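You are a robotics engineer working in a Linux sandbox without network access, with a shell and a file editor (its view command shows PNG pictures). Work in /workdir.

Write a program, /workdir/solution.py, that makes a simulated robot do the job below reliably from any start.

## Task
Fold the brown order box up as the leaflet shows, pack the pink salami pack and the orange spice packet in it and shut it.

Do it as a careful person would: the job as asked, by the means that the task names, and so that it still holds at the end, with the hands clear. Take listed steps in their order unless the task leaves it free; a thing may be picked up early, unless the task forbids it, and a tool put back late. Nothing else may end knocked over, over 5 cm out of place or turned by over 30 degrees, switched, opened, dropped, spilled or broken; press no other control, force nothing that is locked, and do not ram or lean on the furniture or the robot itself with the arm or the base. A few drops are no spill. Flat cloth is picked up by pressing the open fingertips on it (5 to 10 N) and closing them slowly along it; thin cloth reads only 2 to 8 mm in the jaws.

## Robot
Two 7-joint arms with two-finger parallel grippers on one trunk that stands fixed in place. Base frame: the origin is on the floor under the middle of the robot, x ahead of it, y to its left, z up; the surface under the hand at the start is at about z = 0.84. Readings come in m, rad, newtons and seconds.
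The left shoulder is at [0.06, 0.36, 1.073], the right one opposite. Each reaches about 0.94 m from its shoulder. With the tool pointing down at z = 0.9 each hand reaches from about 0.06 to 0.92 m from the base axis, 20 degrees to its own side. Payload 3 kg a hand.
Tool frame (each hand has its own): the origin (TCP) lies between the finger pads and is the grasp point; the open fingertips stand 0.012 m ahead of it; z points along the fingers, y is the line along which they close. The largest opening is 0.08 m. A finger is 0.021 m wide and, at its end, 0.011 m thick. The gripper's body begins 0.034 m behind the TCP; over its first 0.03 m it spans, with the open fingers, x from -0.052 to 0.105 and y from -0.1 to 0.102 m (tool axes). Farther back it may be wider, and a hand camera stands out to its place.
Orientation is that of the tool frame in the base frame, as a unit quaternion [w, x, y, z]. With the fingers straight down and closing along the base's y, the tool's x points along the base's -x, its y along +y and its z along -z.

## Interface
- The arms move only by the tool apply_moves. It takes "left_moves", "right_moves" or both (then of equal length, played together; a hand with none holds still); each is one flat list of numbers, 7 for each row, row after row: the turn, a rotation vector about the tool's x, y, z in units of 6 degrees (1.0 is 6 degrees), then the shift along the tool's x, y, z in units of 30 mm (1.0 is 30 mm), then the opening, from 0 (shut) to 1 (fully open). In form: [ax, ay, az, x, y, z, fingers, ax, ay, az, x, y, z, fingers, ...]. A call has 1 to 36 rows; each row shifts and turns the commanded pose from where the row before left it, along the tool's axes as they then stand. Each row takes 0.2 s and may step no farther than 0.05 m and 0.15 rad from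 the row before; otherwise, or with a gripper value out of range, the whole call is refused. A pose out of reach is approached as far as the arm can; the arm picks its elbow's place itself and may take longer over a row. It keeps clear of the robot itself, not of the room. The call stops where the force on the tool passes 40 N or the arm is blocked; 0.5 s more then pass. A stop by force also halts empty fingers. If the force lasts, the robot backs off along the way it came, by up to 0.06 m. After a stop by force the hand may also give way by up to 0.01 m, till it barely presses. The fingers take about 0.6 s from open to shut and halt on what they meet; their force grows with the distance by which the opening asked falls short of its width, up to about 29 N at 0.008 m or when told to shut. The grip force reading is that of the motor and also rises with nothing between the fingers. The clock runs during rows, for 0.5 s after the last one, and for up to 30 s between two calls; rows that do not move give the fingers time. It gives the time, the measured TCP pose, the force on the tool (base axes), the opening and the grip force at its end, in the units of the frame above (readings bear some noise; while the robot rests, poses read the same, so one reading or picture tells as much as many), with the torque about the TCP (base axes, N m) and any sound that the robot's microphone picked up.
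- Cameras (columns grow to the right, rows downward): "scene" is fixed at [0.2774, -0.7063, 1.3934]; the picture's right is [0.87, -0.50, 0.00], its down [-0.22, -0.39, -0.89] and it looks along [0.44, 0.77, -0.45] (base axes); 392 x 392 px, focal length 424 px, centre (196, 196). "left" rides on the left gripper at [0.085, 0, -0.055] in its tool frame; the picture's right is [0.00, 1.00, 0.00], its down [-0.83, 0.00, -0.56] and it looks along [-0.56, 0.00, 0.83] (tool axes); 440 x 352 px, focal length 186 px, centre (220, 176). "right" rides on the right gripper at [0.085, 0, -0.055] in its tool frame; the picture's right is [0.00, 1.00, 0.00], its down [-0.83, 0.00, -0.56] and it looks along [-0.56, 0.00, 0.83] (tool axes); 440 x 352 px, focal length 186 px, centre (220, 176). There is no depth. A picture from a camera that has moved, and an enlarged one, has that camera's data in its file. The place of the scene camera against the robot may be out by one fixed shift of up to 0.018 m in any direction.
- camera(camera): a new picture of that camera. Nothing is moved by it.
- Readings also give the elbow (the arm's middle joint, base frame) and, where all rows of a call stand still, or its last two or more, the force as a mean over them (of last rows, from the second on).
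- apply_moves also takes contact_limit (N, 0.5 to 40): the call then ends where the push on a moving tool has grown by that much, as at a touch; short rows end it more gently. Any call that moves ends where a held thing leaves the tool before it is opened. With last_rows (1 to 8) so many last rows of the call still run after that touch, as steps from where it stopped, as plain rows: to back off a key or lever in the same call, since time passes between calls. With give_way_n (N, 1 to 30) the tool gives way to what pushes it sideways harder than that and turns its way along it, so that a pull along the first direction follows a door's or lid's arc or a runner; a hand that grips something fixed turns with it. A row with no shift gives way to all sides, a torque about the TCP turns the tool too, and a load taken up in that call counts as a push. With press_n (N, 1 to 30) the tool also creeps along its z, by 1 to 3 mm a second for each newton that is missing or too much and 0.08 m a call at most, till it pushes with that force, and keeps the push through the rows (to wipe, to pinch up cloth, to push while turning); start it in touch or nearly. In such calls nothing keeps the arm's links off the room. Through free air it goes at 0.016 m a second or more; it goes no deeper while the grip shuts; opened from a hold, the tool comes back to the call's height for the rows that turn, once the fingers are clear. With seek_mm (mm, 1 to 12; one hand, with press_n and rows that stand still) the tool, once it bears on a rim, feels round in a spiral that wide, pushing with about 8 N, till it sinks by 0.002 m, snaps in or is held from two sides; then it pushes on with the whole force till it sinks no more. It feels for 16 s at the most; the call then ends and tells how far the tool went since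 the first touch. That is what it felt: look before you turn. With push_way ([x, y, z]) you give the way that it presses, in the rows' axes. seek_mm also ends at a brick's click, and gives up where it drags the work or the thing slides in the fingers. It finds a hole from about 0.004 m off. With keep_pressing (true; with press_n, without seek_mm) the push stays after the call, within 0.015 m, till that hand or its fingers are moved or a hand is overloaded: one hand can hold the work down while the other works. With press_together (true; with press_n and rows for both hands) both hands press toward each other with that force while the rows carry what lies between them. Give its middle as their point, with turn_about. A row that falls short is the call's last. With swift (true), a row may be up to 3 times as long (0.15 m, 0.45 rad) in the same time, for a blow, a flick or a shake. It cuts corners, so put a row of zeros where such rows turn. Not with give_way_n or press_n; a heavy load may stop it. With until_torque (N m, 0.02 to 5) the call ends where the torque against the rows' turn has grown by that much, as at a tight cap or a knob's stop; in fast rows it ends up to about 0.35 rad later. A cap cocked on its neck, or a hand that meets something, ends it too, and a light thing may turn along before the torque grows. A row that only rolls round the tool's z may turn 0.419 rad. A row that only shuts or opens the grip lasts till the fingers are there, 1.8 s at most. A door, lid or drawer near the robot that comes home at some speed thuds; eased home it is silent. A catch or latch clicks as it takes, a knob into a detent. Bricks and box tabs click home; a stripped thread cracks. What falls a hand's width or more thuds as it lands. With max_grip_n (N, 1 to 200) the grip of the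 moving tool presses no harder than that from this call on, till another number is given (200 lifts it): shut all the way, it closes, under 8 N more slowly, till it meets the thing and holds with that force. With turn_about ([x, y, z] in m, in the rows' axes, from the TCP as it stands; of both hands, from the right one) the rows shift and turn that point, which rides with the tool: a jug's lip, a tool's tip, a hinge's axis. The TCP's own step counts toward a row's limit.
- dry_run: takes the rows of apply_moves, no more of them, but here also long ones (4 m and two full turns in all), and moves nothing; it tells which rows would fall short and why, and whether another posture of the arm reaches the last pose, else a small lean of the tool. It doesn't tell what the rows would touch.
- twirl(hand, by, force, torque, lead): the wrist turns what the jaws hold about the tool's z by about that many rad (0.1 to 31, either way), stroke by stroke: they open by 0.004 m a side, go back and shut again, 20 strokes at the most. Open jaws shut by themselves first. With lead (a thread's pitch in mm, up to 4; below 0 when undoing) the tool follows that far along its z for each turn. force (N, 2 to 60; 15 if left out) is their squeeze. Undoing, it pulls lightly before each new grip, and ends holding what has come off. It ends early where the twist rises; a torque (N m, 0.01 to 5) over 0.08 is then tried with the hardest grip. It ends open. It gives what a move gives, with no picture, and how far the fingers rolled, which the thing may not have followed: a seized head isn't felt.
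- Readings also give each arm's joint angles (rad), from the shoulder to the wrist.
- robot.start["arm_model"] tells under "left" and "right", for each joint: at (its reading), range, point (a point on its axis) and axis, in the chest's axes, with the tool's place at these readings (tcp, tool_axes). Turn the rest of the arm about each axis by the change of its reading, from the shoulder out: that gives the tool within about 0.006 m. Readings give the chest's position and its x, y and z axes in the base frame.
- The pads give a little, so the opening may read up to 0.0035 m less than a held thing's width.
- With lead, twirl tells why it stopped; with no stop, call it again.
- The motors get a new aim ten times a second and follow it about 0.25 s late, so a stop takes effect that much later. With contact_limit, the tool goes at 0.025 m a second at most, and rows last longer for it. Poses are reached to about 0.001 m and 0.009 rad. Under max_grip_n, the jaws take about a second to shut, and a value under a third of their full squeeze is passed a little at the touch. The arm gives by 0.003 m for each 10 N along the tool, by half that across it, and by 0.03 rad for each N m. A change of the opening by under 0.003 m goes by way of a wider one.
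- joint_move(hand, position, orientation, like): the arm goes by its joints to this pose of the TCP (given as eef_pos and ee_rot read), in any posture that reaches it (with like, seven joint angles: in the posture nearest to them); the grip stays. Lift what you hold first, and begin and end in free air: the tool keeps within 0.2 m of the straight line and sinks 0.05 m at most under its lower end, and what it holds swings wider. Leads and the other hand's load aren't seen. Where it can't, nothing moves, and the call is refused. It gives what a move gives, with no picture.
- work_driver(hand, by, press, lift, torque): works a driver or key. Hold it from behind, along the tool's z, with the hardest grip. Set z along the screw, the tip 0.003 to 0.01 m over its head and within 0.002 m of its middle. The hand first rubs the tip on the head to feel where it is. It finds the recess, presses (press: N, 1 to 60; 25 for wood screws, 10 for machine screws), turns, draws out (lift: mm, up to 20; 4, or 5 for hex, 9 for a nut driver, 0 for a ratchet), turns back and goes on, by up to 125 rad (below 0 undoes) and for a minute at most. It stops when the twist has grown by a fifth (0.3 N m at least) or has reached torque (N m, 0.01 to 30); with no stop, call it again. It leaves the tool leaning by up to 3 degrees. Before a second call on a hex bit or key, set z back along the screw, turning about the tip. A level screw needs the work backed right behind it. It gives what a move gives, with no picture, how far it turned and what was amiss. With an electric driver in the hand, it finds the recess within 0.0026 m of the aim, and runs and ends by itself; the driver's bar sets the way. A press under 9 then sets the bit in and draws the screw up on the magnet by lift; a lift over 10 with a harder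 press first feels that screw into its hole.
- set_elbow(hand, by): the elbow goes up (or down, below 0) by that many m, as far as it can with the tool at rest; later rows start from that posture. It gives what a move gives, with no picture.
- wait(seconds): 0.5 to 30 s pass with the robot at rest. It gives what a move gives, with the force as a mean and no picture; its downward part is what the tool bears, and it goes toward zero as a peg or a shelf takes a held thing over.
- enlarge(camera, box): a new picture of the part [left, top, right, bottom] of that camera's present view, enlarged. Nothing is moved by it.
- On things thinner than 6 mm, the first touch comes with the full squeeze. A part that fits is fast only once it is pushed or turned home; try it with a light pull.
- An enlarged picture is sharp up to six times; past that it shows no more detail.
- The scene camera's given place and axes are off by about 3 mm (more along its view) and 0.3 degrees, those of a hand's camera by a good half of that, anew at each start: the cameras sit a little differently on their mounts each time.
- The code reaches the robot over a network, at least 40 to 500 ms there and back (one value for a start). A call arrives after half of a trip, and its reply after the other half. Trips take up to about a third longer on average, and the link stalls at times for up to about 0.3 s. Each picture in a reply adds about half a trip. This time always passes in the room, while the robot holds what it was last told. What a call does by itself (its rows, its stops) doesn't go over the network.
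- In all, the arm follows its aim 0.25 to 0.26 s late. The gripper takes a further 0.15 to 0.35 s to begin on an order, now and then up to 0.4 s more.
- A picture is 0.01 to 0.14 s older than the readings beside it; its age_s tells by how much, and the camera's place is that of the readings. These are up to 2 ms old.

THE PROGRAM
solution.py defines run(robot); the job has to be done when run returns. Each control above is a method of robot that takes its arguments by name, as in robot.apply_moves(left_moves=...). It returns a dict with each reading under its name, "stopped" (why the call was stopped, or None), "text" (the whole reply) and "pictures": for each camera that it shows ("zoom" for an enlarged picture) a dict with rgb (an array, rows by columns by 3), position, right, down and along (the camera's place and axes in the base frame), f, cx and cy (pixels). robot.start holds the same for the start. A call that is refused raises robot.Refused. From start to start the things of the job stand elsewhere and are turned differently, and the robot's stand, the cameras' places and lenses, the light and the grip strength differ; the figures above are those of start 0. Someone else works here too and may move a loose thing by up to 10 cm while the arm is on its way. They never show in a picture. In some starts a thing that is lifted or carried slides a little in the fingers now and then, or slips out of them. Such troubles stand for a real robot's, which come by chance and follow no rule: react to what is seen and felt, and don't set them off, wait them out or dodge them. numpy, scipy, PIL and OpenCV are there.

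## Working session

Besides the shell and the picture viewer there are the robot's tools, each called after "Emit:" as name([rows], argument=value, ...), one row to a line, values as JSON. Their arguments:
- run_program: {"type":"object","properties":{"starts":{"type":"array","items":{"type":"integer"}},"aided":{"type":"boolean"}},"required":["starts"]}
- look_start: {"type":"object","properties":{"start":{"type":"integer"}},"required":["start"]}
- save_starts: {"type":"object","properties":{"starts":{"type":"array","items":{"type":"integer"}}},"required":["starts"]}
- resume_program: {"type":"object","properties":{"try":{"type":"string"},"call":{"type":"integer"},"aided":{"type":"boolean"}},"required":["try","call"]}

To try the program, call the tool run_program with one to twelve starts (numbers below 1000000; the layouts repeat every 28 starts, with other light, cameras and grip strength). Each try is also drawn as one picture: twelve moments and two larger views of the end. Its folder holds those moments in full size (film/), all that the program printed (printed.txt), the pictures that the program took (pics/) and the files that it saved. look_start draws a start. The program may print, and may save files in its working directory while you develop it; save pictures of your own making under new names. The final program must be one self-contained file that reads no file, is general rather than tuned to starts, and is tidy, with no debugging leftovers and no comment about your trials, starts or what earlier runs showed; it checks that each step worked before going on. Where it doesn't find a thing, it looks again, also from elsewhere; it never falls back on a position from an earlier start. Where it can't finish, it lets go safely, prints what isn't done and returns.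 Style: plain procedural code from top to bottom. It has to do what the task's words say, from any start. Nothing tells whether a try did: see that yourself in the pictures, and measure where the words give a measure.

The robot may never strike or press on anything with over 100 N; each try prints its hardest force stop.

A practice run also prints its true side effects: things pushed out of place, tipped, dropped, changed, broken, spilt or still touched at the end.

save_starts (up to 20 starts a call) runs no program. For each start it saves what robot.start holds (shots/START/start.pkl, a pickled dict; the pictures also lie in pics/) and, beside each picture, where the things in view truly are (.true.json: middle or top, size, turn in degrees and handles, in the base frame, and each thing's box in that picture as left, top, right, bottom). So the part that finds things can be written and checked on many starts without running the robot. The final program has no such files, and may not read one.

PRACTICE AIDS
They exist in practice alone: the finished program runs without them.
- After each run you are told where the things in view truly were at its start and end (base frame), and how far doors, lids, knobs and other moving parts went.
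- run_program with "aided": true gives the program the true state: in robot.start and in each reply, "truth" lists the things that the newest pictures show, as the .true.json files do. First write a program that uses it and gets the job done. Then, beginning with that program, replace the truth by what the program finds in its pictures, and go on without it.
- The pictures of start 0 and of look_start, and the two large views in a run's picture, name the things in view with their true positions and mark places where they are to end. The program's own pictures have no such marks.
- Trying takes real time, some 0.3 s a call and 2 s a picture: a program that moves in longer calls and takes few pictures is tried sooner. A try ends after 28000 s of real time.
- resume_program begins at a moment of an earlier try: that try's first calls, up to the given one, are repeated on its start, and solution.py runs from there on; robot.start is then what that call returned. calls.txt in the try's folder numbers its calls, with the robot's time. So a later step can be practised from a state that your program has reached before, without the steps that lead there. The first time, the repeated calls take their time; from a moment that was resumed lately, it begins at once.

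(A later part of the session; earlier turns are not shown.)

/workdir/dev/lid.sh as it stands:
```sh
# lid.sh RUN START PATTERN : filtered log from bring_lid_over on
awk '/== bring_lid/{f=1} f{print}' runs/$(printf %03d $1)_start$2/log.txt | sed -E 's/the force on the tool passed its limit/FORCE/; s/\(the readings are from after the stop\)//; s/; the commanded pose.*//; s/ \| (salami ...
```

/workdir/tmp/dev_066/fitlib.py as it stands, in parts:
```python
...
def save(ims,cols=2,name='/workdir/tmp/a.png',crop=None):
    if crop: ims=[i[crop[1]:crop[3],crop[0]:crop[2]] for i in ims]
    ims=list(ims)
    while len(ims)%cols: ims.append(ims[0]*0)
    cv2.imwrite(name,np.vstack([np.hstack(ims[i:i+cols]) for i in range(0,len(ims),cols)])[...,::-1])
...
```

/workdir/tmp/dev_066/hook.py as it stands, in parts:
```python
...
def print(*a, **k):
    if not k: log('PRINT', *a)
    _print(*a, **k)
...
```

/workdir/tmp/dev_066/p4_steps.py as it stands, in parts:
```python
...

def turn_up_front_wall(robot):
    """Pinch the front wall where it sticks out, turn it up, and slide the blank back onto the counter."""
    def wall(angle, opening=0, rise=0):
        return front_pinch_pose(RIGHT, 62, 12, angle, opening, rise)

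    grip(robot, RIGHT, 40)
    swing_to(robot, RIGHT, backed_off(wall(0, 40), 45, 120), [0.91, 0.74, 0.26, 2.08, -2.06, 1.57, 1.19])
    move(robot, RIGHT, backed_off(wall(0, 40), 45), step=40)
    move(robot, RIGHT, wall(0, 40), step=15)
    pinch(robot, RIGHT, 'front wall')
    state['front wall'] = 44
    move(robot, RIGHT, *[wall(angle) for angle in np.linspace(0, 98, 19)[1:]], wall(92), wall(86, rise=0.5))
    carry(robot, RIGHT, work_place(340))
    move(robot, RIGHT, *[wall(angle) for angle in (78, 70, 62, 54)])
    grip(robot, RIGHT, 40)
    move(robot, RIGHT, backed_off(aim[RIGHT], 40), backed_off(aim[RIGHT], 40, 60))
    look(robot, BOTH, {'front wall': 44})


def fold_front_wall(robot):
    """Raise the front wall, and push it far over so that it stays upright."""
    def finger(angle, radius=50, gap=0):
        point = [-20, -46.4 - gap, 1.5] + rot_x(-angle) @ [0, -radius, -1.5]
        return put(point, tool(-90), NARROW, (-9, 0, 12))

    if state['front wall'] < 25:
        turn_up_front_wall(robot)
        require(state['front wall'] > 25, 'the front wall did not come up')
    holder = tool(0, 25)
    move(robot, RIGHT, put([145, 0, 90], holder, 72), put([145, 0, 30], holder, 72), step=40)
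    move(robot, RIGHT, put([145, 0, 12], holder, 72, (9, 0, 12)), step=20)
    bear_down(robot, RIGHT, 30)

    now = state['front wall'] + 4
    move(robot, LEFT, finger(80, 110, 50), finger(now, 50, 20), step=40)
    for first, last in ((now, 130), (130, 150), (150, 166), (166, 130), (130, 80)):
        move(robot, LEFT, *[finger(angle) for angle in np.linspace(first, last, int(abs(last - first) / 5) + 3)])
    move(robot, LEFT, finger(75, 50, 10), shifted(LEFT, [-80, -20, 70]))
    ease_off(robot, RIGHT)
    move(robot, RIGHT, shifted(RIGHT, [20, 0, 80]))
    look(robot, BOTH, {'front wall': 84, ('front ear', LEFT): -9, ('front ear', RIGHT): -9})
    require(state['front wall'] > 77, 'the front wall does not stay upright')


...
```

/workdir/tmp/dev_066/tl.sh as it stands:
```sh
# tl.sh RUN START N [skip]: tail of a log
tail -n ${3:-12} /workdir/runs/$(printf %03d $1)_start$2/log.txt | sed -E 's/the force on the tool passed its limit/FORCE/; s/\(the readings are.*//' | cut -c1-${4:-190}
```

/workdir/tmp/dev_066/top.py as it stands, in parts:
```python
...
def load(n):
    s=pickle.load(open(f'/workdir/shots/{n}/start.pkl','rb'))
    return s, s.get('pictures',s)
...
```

View /workdir/runs/066_start1/film.png

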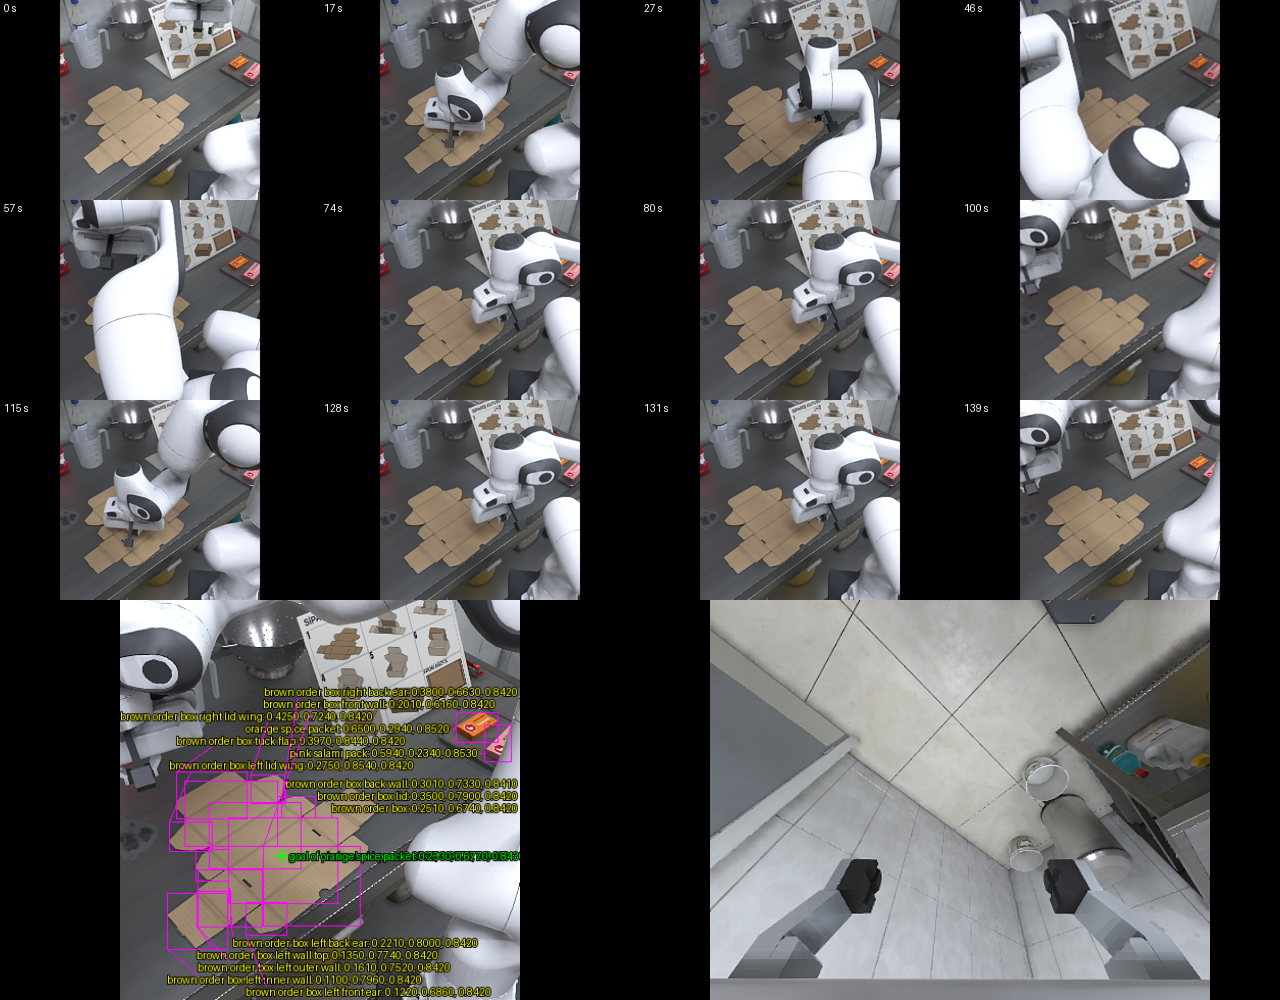

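```bash
cd /workdir; awk '/== fold_front/{f=1} /== build_right/{f=0} f{print}' runs/066_start13/log.txt | sed -E 's/the force on the tool passed its limit/FORCE/; s/\(the readings are.*//; s/ cov[0-9.]+ mis/ m/; s/fold_front_wall/ffw/; s/turn_up_front_wall/tu/' | cut -c1-170; grep -E "scene" runs/066_start13/log.txt | head -1 | cut -c1-250
```

```text
== ffw call 281 t=383.8 real 512s
 282 tu:906 R 178,23,348.6 F0,0,0 w39.9  | L=4 LBE=-1 RBE=-1 | box 0,-0,-0
 284 swing_to:475 R 69,-128,122.0 F-1,0,-0 w39.9  | FW=1 BW=73 L=4 RBE=-1 | box 1,-0,-0
 286 tu:908 R 71,-130,-0.6 F-1,0,1 w39.9  | FW=1 BW=73 L=4 RBE=-1 | box 1,-0,-0
 288 tu:909 R 61,-86,0.4 F0,0,-0 w39.9  | FW=1 BW=73 L=4 LBE=-1 RBE=-1 | box 1,-0,-0
 290 pinch:508 R 61,-86,1.2 F-0,0,1 w2.6  | BW=72 L=4 LBE=-1 RBE=-1 | box 1,-0,-0
 292 tu:912 R 59,-50,40.8 F0,1,3 w2.6  | FW=86 BW=69 L=3 LBE=-1 RBE=-1 | box -2,-1,-0
 294 carry:517 R 58,-51,40.8 F-1,-1,6 w2.6  | FW=86 BW=69 L=3 LBE=-1 RBE=-1 | box -3,-2,-0
 296 tu:914 R 58,-69,33.2 F-0,0,4 w2.6  | FW=53 BW=68 L=3 LBE=-1 RBE=-1 | box -2,1,-0
 298 tu:915 R 58,-69,33.2 F-0,0,0 w39.5  | FW=45 BW=68 L=3 LBE=-1 RBE=-1 | box -2,1,-0
 300 tu:916 R 67,-93,122.6 F-0,-0,0 w39.5  | FW=45 BW=68 L=3 RBE=-1 | box -2,1,-0
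 302 go_near:536 L -176,18,347.7 F0,0,-0 w80.0  | FW=45 BW=68 L=3 RBE=-1 | box -2,1,-0
 305 go_near:536 R 178,18,351.5 F-0,0,1 w79.5  | L=3 LBE=-1 RBE=-1 | box -2,1,-0
 FIT16 lr 582,180,-90.8 FW=47 BW=67 L=5 m0.11 2.4s || err -0.3,1.0,0.2 
 309 ffw:930 R 145,1,29.9 F-1,0,1 w71.8  | FW=45 BW=68 L=3 LBE=-1 RBE=-1 | box 1,-0,-0
 311 ffw:931 R 137,-1,16.1 F0,-0,-0 w71.8  | FW=45 BW=68 L=3 LBE=-1 RBE=-1 | box 1,-0,-0
 313 bear_down:499 R 137,-0,6.8 F4,-6,21 w71.9  | FW=45 BW=68 L=3 LBE=-1 RBE=-1 RWT=2 | box 1,-0,-0
 315 ffw:935 L -18,-111,41.2 F-0,-0,-1 w3.1  | FW=45 BW=68 L=3 RBE=-1 RWT=2 | box 0,1,-0
 317 ffw:937 L -18,-97,40.2 F-0,0,-0 w3.1  | FW=45 BW=68 LBE=-1 RBE=-1 RWT=1 | box -0,4,-1 !! ['stopped in row 3 (left hand): FORCE at 40 N 
 319 ffw:937 L -21,-25,40.7 F-2,-0,1 w3.1  | FW=54 BW=68 L=3 LBE=-1 RBE=-1 RW=1 | box 5,61,-15
 321 ffw:937 L -21,-14,27.9 F-1,-0,0 w3.1  | FW=42 BW=67 L=3 LBE=-1 RBE=-1 RW=1 | box 15,80,-20
 323 ffw:937 L -20,-7,14.9 F-2,-2,3 w3.1  | FW=27 BW=67 L=3 LBE=-1 RBE=-1 RW=1 | box 24,91,-23
 325 ffw:937 L -20,-24,40.3 F0,0,-0 w3.2  | FW=34 BW=67 L=3 LBE=-1 RBE=-1 RW=1 | box 24,91,-23
 327 ffw:937 L -20,-65,50.3 F0,0,0 w3.2  | FW=34 BW=67 L=3 RBE=-1 | box 24,91,-23
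 329 ffw:938 L -99,-86,121.1 F0,-0,0 w3.2  | FW=34 BW=67 L=3 LBE=-1 RBE=-1 | box 23,91,-23
 331 ease_off:504 R 136,1,7.4 F1,-0,1 w71.8  | FW=34 BW=67 L=3 LBE=-1 RBE=-1 | box 23,91,-23
 333 ffw:940 R 157,0,86.8 F1,0,0 w71.8  | FW=34 BW=67 L=3 RBE=-1 | box 23,91,-23
 335 go_near:536 L -177,18,348.1 F-1,-0,-0 w79.5  | FW=34 BW=67 L=3 LBE=-1 RBE=-1 | box 23,91,-23
 338 go_near:536 R 177,19,347.7 F0,-0,-0 w79.7  | FW=34 BW=67 L=3 RBE=-1 | box 23,91,-23
 FIT17 lr 673,157,-114.0 FW=35 BW=68 L=2 LFE=-1 RFE=-6 m0.08 2.3s || err 0.7,1.2,0.0 RFE-6
PRINT ffw: the front wall does not stay upright
 342 ease_off:504 L -153,-146,347.9 F-0,0,-0 w79.5  | FW=34 BW=67 L=3 RBE=-1 | box 1,-0,-0
 344 let_go:1437 L -153,-146,347.9 F0,-0,0 w79.5  | FW=34 BW=67 L=3 RBE=-1 | box 1,-0,-0
 346 let_go:1441 L -170,-152,395.5 F-1,1,2 w79.5  | FW=34 BW=67 L=3 RBE=-1 | box 1,-0,-0
 348 ease_off:504 R 172,-6,347.7 F-0,0,0 w79.7  | FW=34 BW=67 L=3 RBE=-1 | box 1,-0,-0
 350 let_go:1437 R 172,-6,347.7 F0,0,-0 w79.7  | FW=34 BW=67 L=3 RBE=-1 | box 1,-0,-0
 352 let_go:1441 R 209,13,395.5 F-1,-0,-0 w79.7  | L=3 RBE=-1 | box 2,-0,-0
 354 go_near:536 L -148,-36,351.1 F-1,0,-0 w79.5  | FW=34 BW=67 L=3 LBE=-1 RBE=-1 | box 1,0,-0
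 357 go_near:536 R 176,19,348.3 F0,0,0 w79.7  | L=3 LBE=-1 RBE=-1 | box 2,-0,-0
 FIT18 lr 673,157,-113.9 FW=36 BW=67 L=3 LFE=-1 RFE=-2 m0.16 1.8s || err 0.8,0.8,0.1 RFE-3
 361 ffw:930 R 146,-0,29.5 F-0,0,-1 w71.5  | FW=34 BW=67 L=3 LBE=-1 RBE=-1 | box 1,-0,-0
 363 ffw:931 R 137,-1,15.5 F-0,0,0 w71.5  | FW=34 BW=67 L=3 LBE=-1 RBE=-1 | box 1,-0,-0
 365 bear_down:499 R 137,1,7.1 F6,-3,21 w71.4  | FW=34 BW=67 L=3 LBE=-1 RBE=-1 RWT=2 | box 1,0,-0
 367 ffw:935 L -18,-115,32.9 F-0,1,0 w5.0  | FW=34 BW=67 L=3 RBE=-1 RWT=2 | box 1,0,-0
 369 ffw:937 L -18,-25,42.2 F-0,-3,2 w5.0  | FW=126 BW=67 L=3 LBE=-1 RFE=-2 RBE=-1 RWT=2 | box 0,4,-1
 371 ffw:937 L -19,-13,33.5 F1,-9,10 w4.9  | FW=141 BW=67 L=3 LFE=-7 LBE=-1 RFE=-8 RBE=-1 RWT=2 | box -0,6,-2
 373 ffw:937 L -19,-8,28.3 F2,-11,23 w5.0  | FW=149 BW=67 L=3 LFE=-25 LBE=-1 RFE=-25 RBE=-1 RWT=2 | box -0,8,-2
 375 ffw:937 L -18,-24,41.1 F-0,-1,1 w4.9  | FW=124 BW=67 L=3 LFE=-12 LBE=-1 RFE=-12 RBE=-1 RWT=2 | box -0,8,-2
 377 ffw:937 L -18,-65,51.0 F-2,-0,0 w4.9  | FW=84 BW=67 L=3 LFE=-12 LBE=-1 RFE=-12 RBE=-1 RWT=2 | box -0,8,-2
 379 ffw:938 L -99,-85,120.4 F0,0,-0 w4.9  | FW=84 BW=67 L=3 LFE=-12 RFE=-12 RBE=-1 RWT=2 | box -0,7,-2
 381 ease_off:504 R 137,2,7.3 F-1,2,10 w71.6  | FW=84 BW=67 LFE=-12 RFE=-12 RBE=-1 RWT=1 | box 1,5,-2
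 383 ffw:940 R 157,-1,81.9 F-1,1,-1 w71.3  | FW=84 L=3 LFE=-12 RFE=-12 RBE=-1 RWT=1 | box 3,4,-2
 385 go_near:536 L -149,-38,348.1 F1,-0,-0 w79.9  | FW=84 BW=67 L=3 LFE=-12 RFE=-12 RBE=-1 RWT=1 | box 2,4,-2
 388 go_near:536 R 178,20,347.8 F1,1,1 w79.6  | L=3 LFE=-12 LBE=-1 RFE=-12 RBE=-1 RWT=1 | box 2,4,-2
 FIT19 lr 675,154,-115.6 FW=85 BW=66 L=4 TF=-1 LFE=-10 RFE=-12 m0.18 2.5s || err 0.5,1.0,0.4 
  scene {'height': 839.8, 'bearing': -0.8, 'salami pack': [666.4, -277.6], 'spice packet': [586.4, -278.2], 'edge': 503.4, 'tray': [630.4, -268.6], 'leaflet': [798.9, 72.8]} mount [0.0, 0.0, 0.0, 0.0, 0.0, 0.0, 0.0, 0.0, 0.0, 0.0, 0.0, 0.0] blur 0.00
```

```bash
cd /workdir; awk '/== pack_salami/{f=1} /== bring_lid/{f=0} f{print}' runs/066_start13/log.txt | sed -E 's/the force on the tool passed its limit/FORCE/; s/\(the readings are.*//; s/ cov[0-9.]+ mis/ m/; s/ (FW|BW|L|TF|[LR]W)=-?[0-9]+//g' | cut -c1-170; echo; awk '/== pack_salami/{f=1} /== bring_lid/{f=0} f{print}' runs/066_start17/log.txt | sed -E 's/the force on the tool passed its limit/FORCE/; s/\(the readings are.*//; s/ cov[0-9.]+ mis/ m/; s/ (FW|BW|L|TF|[LR]W)=-?[0-9]+//g' | cut -c1-170;  grep -E "scene" runs/066_start17/log.txt | head -1 | cut -c1-250
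```

```text
== pack_salami call 803 t=1074.5 real 2293s
 804 go_near:536 R 458,84,240.4 F-0,-0,-0 w79.7  | | box 1,-1,-0
 807 pick_up:1292 R 462,75,110.4 F-0,1,0 w79.7  | | box 1,-1,-0
 810 pick_up:1298 R 461,75,31.2 F-1,-1,0 w61.5  | | box 1,-1,-0
 812 pick_up:1299 R 462,76,10.5 F0,-1,0 w61.5  | | box 1,-1,-0
 814 pick_up:1301 R 462,76,10.3 F-0,0,-0 w48.3  | | box 1,-1,-0
 816 pack:1318 R 462,77,94.1 F0,1,-0 w48.3  | | box 1,-1,-0
 818 go_near:536 L -177,20,348.8 F-0,0,1 w79.9  | | box 1,-1,-0
 FIT35 l 582,180,-88.8 m0.15 0.9s || err 0.5,0.3,0.2 LW+8
 822 pack:1322 R 1,1,96.1 F1,0,-0 w48.3  | | box 0,-1,-0 | salami [ 2.2 -0.2 99.2] 1 t1
 824 pack:1324 R -1,8,45.2 F1,-1,-1 w48.3  | | box 0,-0,-0 tilt 3 | salami [ 1.4  7.8 48.2] -0 t1
 826 pack:1325 R -0,8,45.5 F0,-0,0 w54.4  | | box 0,-3,-0 tilt 1 | salami [ 1.4  7.8 13.2] -0 t1
 828 pack:1326 R -0,2,105.7 F-1,0,0 w54.4  | | box 0,-3,-0 | salami [ 1.4  6.8 12.2] -0 t0
 830 go_near:536 R 46,-69,242.1 F-0,-1,0 w80.2  | | box 0,-3,-0 | salami [ 1.4  6.8 12.2] -0 t0
== pack_spice call 832 t=1114.8 real 2342s
 833 go_near:536 R 455,5,243.6 F0,-0,-0 w80.2  | | box 0,-3,-0 | salami [ 1.4  6.8 12.2] -0 t0
 836 pick_up:1292 R 459,-7,111.9 F1,0,-1 w80.2  | | box 0,-3,-0 | salami [ 1.4  6.8 12.2] -0 t0
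 839 pick_up:1298 R 461,-3,33.0 F1,0,0 w59.9  | | box 0,-3,-0 | salami [ 1.4  6.8 12.2] -0 t0
 841 pick_up:1299 R 460,-4,15.6 F-1,-1,5 w60.4  | | box 0,-3,-0 | salami [ 1.4  6.8 12.2] -0 t0
 843 pick_up:1301 R 460,-4,15.1 F0,-1,4 w45.4  | | box 0,-3,-0 | salami [ 1.4  6.8 12.2] -0 t0
 845 pack:1318 R 461,-5,98.6 F0,-0,-1 w10.6  | | box 0,-3,-0 | salami [ 1.4  6.8 12.2] -0 t0 !! ['stopped in row 6 (right hand): the held thing left the tool; the command
PRINT pack_spice: the right hand was stopped: stopped in row 6 (right hand): the held thing left the tool; the commanded pose is now the measured one
 847 ease_off:504 L -178,20,348.7 F-0,-0,-1 w79.9  | | box 0,-3,-0 | salami [ 1.4  6.8 12.2] -0 t0
 849 let_go:1437 L -178,20,348.7 F0,1,0 w79.9  | | box 0,-3,-0 | salami [ 1.4  6.8 12.2] -0 t0
 851 let_go:1441 L -196,19,395.1 F0,0,-1 w79.9  | | box 0,-3,-0 | salami [ 1.4  6.8 12.2] -0 t0
 853 ease_off:504 R 461,-5,98.6 F0,-0,-0 w0.0  | | box 0,-3,-0 | salami [ 1.4  6.8 12.2] -0 t0
 855 let_go:1437 R 461,-5,98.6 F0,-0,0 w15.9  | | box 0,-3,-0 | salami [ 1.4  6.8 12.2] -0 t0
 857 let_go:1441 R 459,-8,209.3 F0,0,0 w15.9  | | box 0,-3,-0 | salami [ 1.4  6.8 12.2] -0 t0
 859 go_near:536 L -176,19,349.4 F-0,-1,0 w79.9  | | box 0,-3,-0 | salami [ 1.4  6.8 12.2] -0 t0
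 862 go_near:536 R 178,18,349.0 F-0,0,0 w79.7  | | box 0,-3,-0 | salami [ 1.4  6.8 12.2] -0 t0
 FIT36 lr 580,181,-88.8 m0.27 2.5s || err 1.0,1.1,0.2 LW+4
 866 go_near:536 R 45,-67,240.5 F-0,-0,-1 w79.7  | | box 1,-1,-0 | salami [ 2.3  8.6 12.2] -0 t0
 868 swing_to:475 R 46,-69,242.8 F0,-1,-1 w79.7  | | box 1,-1,-0 | salami [ 2.3  8.6 12.2] -0 t0
 871 go_near:536 R 457,11,241.2 F-0,1,0 w79.7  | | box 1,-1,-0 | salami [ 2.3  8.6 12.2] -0 t0
 874 pick_up:1292 R 460,-0,109.1 F-0,-1,-0 w79.7  | | box 1,-1,-0 | salami [ 2.3  8.6 12.2] -0 t0
 877 pick_up:1298 R 461,1,32.4 F-0,-1,-0 w60.0  | | box 1,-1,-0 | salami [ 2.3  8.6 12.2] -0 t0
 879 pick_up:1299 R 461,2,15.7 F2,-1,9 w59.7  | | box 1,-1,-0 | salami [ 2.3  8.6 12.2] -0 t0
 881 pick_up:1301 R 460,2,13.1 F0,-1,5 w0.0  | | box 1,-1,-0 | salami [ 2.3  8.6 12.2] -0 t0
PRINT pack_spice: the right hand did not get hold of the spice packet
 883 ease_off:504 L -176,21,348.8 F-0,-0,0 w79.9  | | box 1,-1,-0 | salami [ 2.3  8.6 12.2] -0 t0
 885 let_go:1437 L -176,21,348.7 F0,-0,0 w79.9  | | box 1,-1,-0 | salami [ 2.3  8.6 12.2] -0 t0
 887 let_go:1441 L -195,23,395.3 F0,0,1 w79.9  | | box 1,-1,-0 | salami [ 2.3  8.6 12.2] -0 t0
 889 ease_off:504 R 461,2,13.2 F-1,1,0 w0.0  | | box 1,-1,-0 | salami [ 2.3  8.6 12.2] -0 t0
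 891 let_go:1437 R 462,2,14.3 F0,1,2 w15.6  | | box 1,-1,-0 | salami [ 2.3  8.6 12.2] -0 t0
 893 let_go:1441 R 459,-7,206.7 F-0,-1,-1 w15.7  | | box 1,-1,-0 | salami [ 2.3  8.6 12.2] -0 t0
 895 go_near:536 L -178,19,350.0 F-1,0,-0 w79.9  | | box 1,-1,-0 | salami [ 2.3  8.6 12.2] -0 t0
 898 go_near:536 R 177,25,349.0 F-0,0,-1 w80.0  | | box 1,-1,-0 | salami [ 2.3  8.6 12.2] -0 t0
 FIT37 lr 580,181,-88.7 m0.28 2.6s || err 0.7,1.3,0.3 
 902 go_near:536 R 48,-68,245.4 F-1,-1,0 w80.0  | | box 1,-1,-0 | salami [ 2.5  9.  12.2] -0 t0
 905 go_near:536 R 456,11,239.4 F-0,1,0 w80.0  | | box 1,-1,-0 | salami [ 2.5  9.  12.2] -0 t0
 908 pick_up:1292 R 440,95,107.7 F0,-0,0 w80.0  | | box 1,-1,-0 | salami [ 2.5  9.  12.2] -0 t0
 911 pick_up:1298 R 440,100,29.7 F0,0,2 w60.0  | | box 1,-1,-0 | salami [ 2.5  9.  12.2] -0 t0
 913 pick_up:1299 R 440,100,9.0 F0,1,0 w60.0  | | box 1,-1,-0 | salami [ 2.5  9.  12.2] -0 t0
 915 pick_up:1301 R 441,100,9.3 F-0,-0,0 w46.1  | | box 1,-1,-0 | salami [ 2.5  9.  12.2] -0 t0
 917 pack:1318 R 440,101,94.3 F0,1,-1 w46.1  | | box 1,-1,-0 | salami [ 2.5  9.  12.2] -0 t0
 919 go_near:536 L -177,20,347.6 F-0,0,1 w79.9  | | box 1,-1,-0 | salami [ 2.5  9.  12.2] -0 t0
 FIT38 l 580,181,-88.8 m0.30 1.5s || err 0.9,0.6,0.2 
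 923 pack:1322 R -2,-5,94.1 F1,-0,0 w46.1  | | box 0,-1,-0 | salami [ 1.7  8.8 12.2] -0 t0 | spice [-0.6 -5.2 97.2] 1 t1
 925 pack:1324 R -2,3,45.0 F-0,0,0 w46.1  | | box 0,-1,-0 | salami [ 1.7  8.8 12.2] -0 t0 | spice [-0.4  2.8 48.2] 1 t1
 927 pack:1325 R -2,3,45.3 F-0,-0,0 w51.8  | | box 0,-3,-0 | salami [ 1.7  7.8 12.2] 1 t0 | spice [-0.5  1.8 29.2] -0 t0
 929 pack:1326 R -1,-2,104.5 F0,-0,0 w51.8  | | box 0,-3,-0 | salami [ 1.7  7.8 12.2] 1 t0 | spice [-0.5  1.8 29.2] -0 t0
 931 go_near:536 R 45,-68,241.8 F-0,-0,-1 w80.0  | | box 0,-3,-0 | salami [ 1.7  7.8 12.2] 1 t0 | spice [-0.5  1.8 29.2] -0 t0

== pack_salami call 643 t=868.1 real 1969s
 644 go_near:536 R 292,46,240.0 F-1,-0,1 w79.5  | | box -1,-2,0
 647 pick_up:1292 R 310,24,109.6 F0,0,1 w79.5  | | box -1,-2,0
 650 pick_up:1298 R 309,23,30.3 F-0,-0,0 w61.7  | | box -1,-2,0
 652 pick_up:1299 R 309,24,10.5 F-0,-0,1 w61.7  | | box -1,-2,0
 654 pick_up:1301 R 309,24,10.7 F-0,0,-0 w47.8  | | box -1,-2,0
 656 pack:1318 R 310,23,95.6 F-0,0,-0 w47.7  | | box -1,-2,0
 658 go_near:536 L -176,21,348.4 F1,1,1 w80.2  | | box -1,-2,0
 FIT25 l 611,125,-88.9 m0.16 1.0s || err 2.5,-1.5,0.1 RW+5
 662 pack:1322 R 0,-0,93.0 F1,0,-1 w47.7  | | box -2,-3,-0 | salami [-1.3 -1.2 96.2] -0 t4
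 664 pack:1324 R -0,7,45.0 F0,0,-0 w47.7  | | box -2,-2,-0 tilt 5 | salami [-2.2  6.8 47.2] -0 t4
 666 pack:1325 R -0,7,45.4 F0,0,0 w53.4  | | box -2,-5,-0 tilt 3 | salami [-2.1  8.8 14.2] -0 t3
 668 pack:1326 R 0,-1,104.3 F1,-1,0 w53.4  | | box -1,-5,-0 | salami [-2.2  7.8 12.2] -0 t0
 670 go_near:536 R 25,-60,243.6 F0,-0,0 w79.6  | | box -1,-5,-0 | salami [-2.2  7.8 12.2] -0 t0
== pack_spice call 672 t=907.6 real 2029s
 673 go_near:536 R 254,71,239.8 F-0,-1,-0 w79.6  | | box -2,-5,-0 | salami [-2.2  7.8 12.2] -0 t0
 676 pick_up:1292 R 251,76,108.4 F0,0,0 w79.6  | | box -1,-5,-0 | salami [-2.2  7.8 12.2] -0 t0
 679 go_near:536 R 254,70,240.7 F-0,-1,0 w79.6  | | box -2,-5,-0 | salami [-2.2  7.8 12.2] -0 t0
 682 pick_up:1298 R 251,79,31.8 F0,0,-0 w59.7  | | box -1,-5,-0 | salami [-2.2  7.8 12.2] -0 t0
 684 pick_up:1299 R 252,78,10.3 F-0,0,0 w59.7  | | box -1,-5,-0 | salami [-2.2  7.8 12.2] -0 t0
 686 pick_up:1301 R 252,78,10.7 F0,0,0 w45.4  | | box -1,-5,-0 | salami [-2.2  7.8 12.2] -0 t0
 688 pack:1318 R 252,78,95.6 F0,-1,-1 w45.4  | | box -1,-5,-0 | salami [-2.2  7.8 12.2] -0 t0
 690 go_near:536 L -176,20,348.1 F0,-0,1 w80.2  | | box -1,-5,-0 | salami [-2.2  7.8 12.2] -0 t0
 FIT26 l 608,125,-88.8 m0.32 1.4s || err 1.8,-1.4,0.2 RW+6
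 694 pack:1322 R -0,-0,94.3 F-1,0,0 w45.4  | | box -2,-2,-0 | salami [-2.1 10.9 12.2] -0 t0 | spice [-2.3 -1.1 96.2] -0 t3
 696 pack:1324 R -0,8,44.7 F-0,1,-0 w45.4  | | box -2,-2,-0 tilt 3 | salami [-2.  11.9 14.2] -0 t3 | spice [-3.1  6.9 46.2] -0 t3
 698 pack:1325 R -0,7,44.7 F-0,-1,0 w52.5  | | box -2,-2,-0 tilt 3 | salami [-2.  11.9 14.2] -0 t3 | spice [-3.1  7.9 31.2] -0 t3
 700 pack:1326 R -0,-0,103.5 F0,0,-1 w52.5  | | box -2,-2,-0 | salami [-2.1 10.9 12.2] -0 t0 | spice [-3.2  5.9 29.2] -0 t0
 702 go_near:536 R 25,-59,244.7 F-0,0,0 w80.1  | | box -2,-2,-0 | salami [-2.1 10.9 12.2] -0 t0 | spice [-3.2  5.9 29.2] -0 t0
  scene {'height': 839.8, 'bearing': 0.1, 'salami pack': [648.5, -170.1], 'spice packet': [710.8, -121.1], 'edge': 552.6, 'tray': [679.4, -146.9], 'leaflet': [852.1, 65.1]} mount [0.0, 0.0, 0.0, 0.0, 0.0, 0.0, 0.0, 0.0, 0.0, 0.0, 0.0, 0.0] blur 0.00
```

```bash
cd /workdir; grep -h "FORCE\|passed its limit" runs/06[56]_*/log.txt | sed -E 's/\|.*!!/!!/; s/the force on the tool passed its limit/FORCE/; s/\(the readings.*//' | cut -c1-200; ls runs/066_start13/pics | awk -F_ '$1>=830 && $1<=915' | grep png | tr '\n' ' '; python3 - <<'E'
import json,glob
for s in (13,17,2):
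    T={}
    for f in glob.glob(f'/workdir/shots/{s}/pics/*.true.json'):
        for t in json.load(open(f))['things']: T[t['name']]=t
    for n in ('small steel tray','pink salami pack','orange spice packet'):
        print(s,{k:v for k,v in T.get(n,{}).items() if k!='box'})
E
```

```text
 761 bring_lid_over:1354 L -11,42,155.7 F1,-1,6 w3.9 q-0.2,0.2,0.5,2.1,0.1,0.9,-1.4 !! ['stopped in row 22 (left hand): FORCE at 46 N 
PRINT shut_lid: the left hand was stopped: stopped in row 22 (left hand): FORCE at 46 N 
 763 bring_lid_over:1354 L -10,40,153.9 F0,-0,6 w4.2 q-0.3,0.2,0.6,2.0,0.0,0.9,-1.3 !! ['stopped in row 21 (left hand): FORCE at 42 N 
PRINT shut_lid: the left hand was stopped: stopped in row 21 (left hand): FORCE at 42 N 
 805 bring_lid_over:1354 L -10,29,148.6 F-1,-2,6 w4.7 q-0.3,0.2,0.6,2.1,0.1,0.9,-1.4 !! ['stopped in row 13 (left hand): FORCE at 40 N 
 779 bring_lid_over:1354 L -12,49,155.8 F-1,-1,9 w3.0 q2.2,-0.4,-2.0,2.1,-0.2,0.9,-1.2 !! ['stopped in row 20 (left hand): FORCE at 49 N 
PRINT shut_lid: the left hand was stopped: stopped in row 20 (left hand): FORCE at 49 N 
 763 bring_lid_over:1354 L -10,43,155.6 F0,0,7 w3.6 q0.9,0.2,-0.7,2.1,0.3,0.9,-1.6 !! ['stopped in row 22 (left hand): FORCE at 45 N 
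PRINT shut_lid: the left hand was stopped: stopped in row 22 (left hand): FORCE at 45 N 
 811 bring_lid_over:1354 L -10,45,155.5 F0,-1,8 w4.8 q1.2,0.2,-1.1,2.1,0.5,0.9,-1.7 !! ['stopped in row 11 (left hand): FORCE at 42 N 
PRINT shut_lid: the left hand was stopped: stopped in row 11 (left hand): FORCE at 42 N 
 859 bring_lid_over:1354 L -11,36,152.0 F-0,-1,7 w5.2 q1.2,0.2,-1.0,2.1,0.4,0.9,-1.6 !! ['stopped in row 12 (left hand): FORCE at 40 N 
 767 bring_lid_over:1354 L -9,43,155.3 F-0,-2,5 w3.6 q2.3,-0.5,-2.0,1.9,-0.4,1.0,-1.0 !! ['stopped in row 21 (left hand): FORCE at 45 N 
PRINT shut_lid: the left hand was stopped: stopped in row 21 (left hand): FORCE at 45 N 
 815 bring_lid_over:1354 L -10,38,151.6 F0,-2,5 w5.0 q2.4,-0.5,-2.0,2.0,-0.4,0.9,-1.1 !! ['stopped in row 12 (left hand): FORCE at 43 N 
PRINT shut_lid: the left hand was stopped: stopped in row 12 (left hand): FORCE at 43 N 
 861 bring_lid_over:1352 L -26,64,153.5 F0,1,7 w3.1 q2.3,-0.5,-2.0,1.9,-0.3,0.9,-1.1 !! ['stopped in row 6 (left hand): FORCE at 42 N 
PRINT shut_lid: the left hand was stopped: stopped in row 6 (left hand): FORCE at 42 N 
 165 go_near:529 L -115,213,89.2 F-1,-1,7 w80.0 q-0.1,0.4,-0.1,1.9,0.1,0.9,-0.7 !! ['stopped in row 2 (right hand): FORCE at 40 N 
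 783 bring_lid_over:1354 L -14,43,155.5 F-1,2,6 w4.6 q-0.1,0.3,0.4,1.9,0.1,0.9,-1.3 !! ['stopped in row 22 (left hand): FORCE at 43 N 
PRINT shut_lid: the left hand was stopped: stopped in row 22 (left hand): FORCE at 43 N 
 773 bring_lid_over:1354 L -11,48,155.8 F-2,-1,8 w4.2 q2.2,-0.4,-2.0,2.1,-0.2,0.9,-1.2 !! ['stopped in row 21 (left hand): FORCE at 46 N 
PRINT shut_lid: the left hand was stopped: stopped in row 21 (left hand): FORCE at 46 N 
 821 bring_lid_over:1354 L -11,34,150.6 F-1,-1,5 w3.4 q0.6,0.1,-0.4,2.1,0.3,0.9,-1.5 !! ['stopped in row 13 (left hand): FORCE at 40 N 
 317 fold_front_wall:937 L -18,-97,40.2 F-0,0,-0 w3.1  !! ['stopped in row 3 (left hand): FORCE at 40 N 
 757 push_lid_over:1373 L -23,-71,135.1 F-1,0,1 w80.0  !! ['the left forearm leant on something, up to 18 N', 'stopped in row 4 (right hand): FORCE at 40 N 
 22 feel_counter_edge:620 L 123,-98,-10.5 F-1,-0,-0 w3.1  !! ['stopped in row 3 (left hand): FORCE at 40 N 
 725 push_lid_over:1373 L -23,-79,124.2 F1,0,1 w79.9  !! ['the left forearm leant on something, up to 25 N', 'stopped in row 6 (right hand): FORCE at 43 N 
PRINT bring_lid_over: the left hand was stopped: stopped in row 6 (right hand): FORCE at 43 N 
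830_scene.png 832_scene.png 834_scene.png 835_right.png 837_scene.png 838_right.png 840_scene.png 841_right.png 843_scene.png 845_scene.png 847_scene.png 849_scene.png 851_scene.png 853_scene.png 855_scene.png 857_scene.png 859_scene.png 861_scene.png 863_scene.png 864_left.png 866_scene.png 867_right.png 868_scene.png 870_scene.png 872_scene.png 873_right.png 875_scene.png 876_right.png 878_scene.png 879_right.png 881_scene.png 883_scene.png 885_scene.png 887_scene.png 889_scene.png 891_scene.png 893_scene.png 895_scene.png 897_scene.png 899_scene.png 900_left.png 902_scene.png 903_right.png 904_scene.png 906_scene.png 907_right.png 909_scene.png 910_right.png 912_scene.png 913_right.png 915_scene.png 13 {'name': 'small steel tray', 'centre': [0.629, -0.282, 0.846], 'size': [0.17, 0.17, 0.012], 'yaw': 93.0, 'tilt': 0, 'foot_top_z': [0.84, 0.852]}
13 {'name': 'pink salami pack', 'centre': [0.669, -0.279, 0.853], 'size': [0.11, 0.048, 0.018], 'yaw': 97.0, 'tilt': 0, 'foot_top_z': [0.844, 0.862]}
13 {'name': 'orange spice packet', 'centre': [0.587, -0.279, 0.852], 'size': [0.085, 0.046, 0.017], 'yaw': 88.0, 'tilt': 0, 'foot_top_z': [0.844, 0.861]}
17 {'name': 'small steel tray', 'centre': [0.678, -0.142, 0.846], 'size': [0.17, 0.17, 0.012], 'yaw': -49.0, 'tilt': 0, 'foot_top_z': [0.84, 0.852]}
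17 {'name': 'pink salami pack', 'centre': [0.648, -0.169, 0.853], 'size': [0.11, 0.048, 0.018], 'yaw': -45.0, 'tilt': 0, 'foot_top_z': [0.844, 0.862]}
17 {'name': 'orange spice packet', 'centre': [0.713, -0.118, 0.852], 'size': [0.085, 0.046, 0.017], 'yaw': -53.0, 'tilt': 0, 'foot_top_z': [0.844, 0.861]}
2 {'name': 'small steel tray', 'centre': [0.661, -0.165, 0.846], 'size': [0.17, 0.17, 0.012], 'yaw': -88.0, 'tilt': 0, 'foot_top_z': [0.84, 0.852]}
2 {'name': 'pink salami pack', 'centre': [0.621, -0.166, 0.853], 'size': [0.11, 0.048, 0.018], 'yaw': -84.0, 'tilt': 0, 'foot_top_z': [0.844, 0.862]}
2 {'name': 'orange spice packet', 'centre': [0.703, -0.168, 0.852], 'size': [0.085, 0.046, 0.017], 'yaw': -93.0, 'tilt': 0, 'foot_top_z': [0.844, 0.861]}
```

```bash
cd /workdir; python3 - <<'E'
from PIL import Image
d='runs/066_start13/pics/'
names=['838_right','841_right','876_right','879_right','907_right','910_right']
ims=[Image.open(d+n+'.png').convert('RGB') for n in names]
W=Image.new('RGB',(440*3,352*2))
for i,im in enumerate(ims): W.paste(im,(440*(i%3),352*(i//3)))
W.save('tmp/a.png')
E
```

```text
(no output)
```

View /workdir/tmp/a.png

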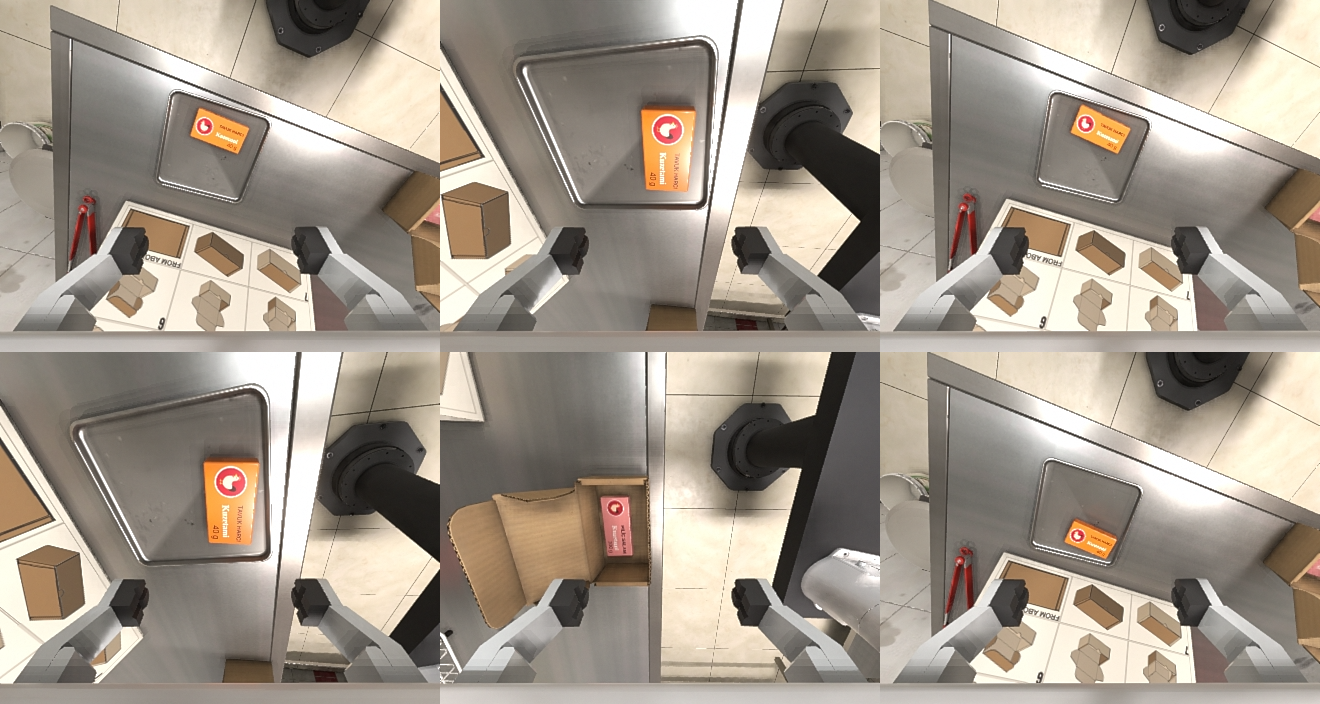

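```bash
cd /workdir; ls runs/066_start17/pics | tail -5; python3 - <<'E'
import glob,numpy as np,cv2,re
from PIL import Image
d='/workdir/runs/066_start17/pics/'
fs=sorted(glob.glob(d+'*_scene.png'),key=lambda f:int(re.findall(r'(\d+)_scene',f)[0]))
print(len(fs))
sel=[fs[int(k)] for k in np.linspace(0,len(fs)-1,24)]
W=Image.new('RGB',(6*220,4*220))
from PIL import ImageDraw
for i,f in enumerate(sel):
    im=Image.open(f).convert('RGB').resize((220,220)); ImageDraw.Draw(im).text((2,2),f.split('/')[-1],fill=(255,255,0)); W.paste(im,(220*(i%6),220*(i//6)))
W.save('/workdir/tmp/a.png')
E
```

```text
840_right.png
841_scene.json
841_scene.png
842_scene.json
842_scene.png
406
```

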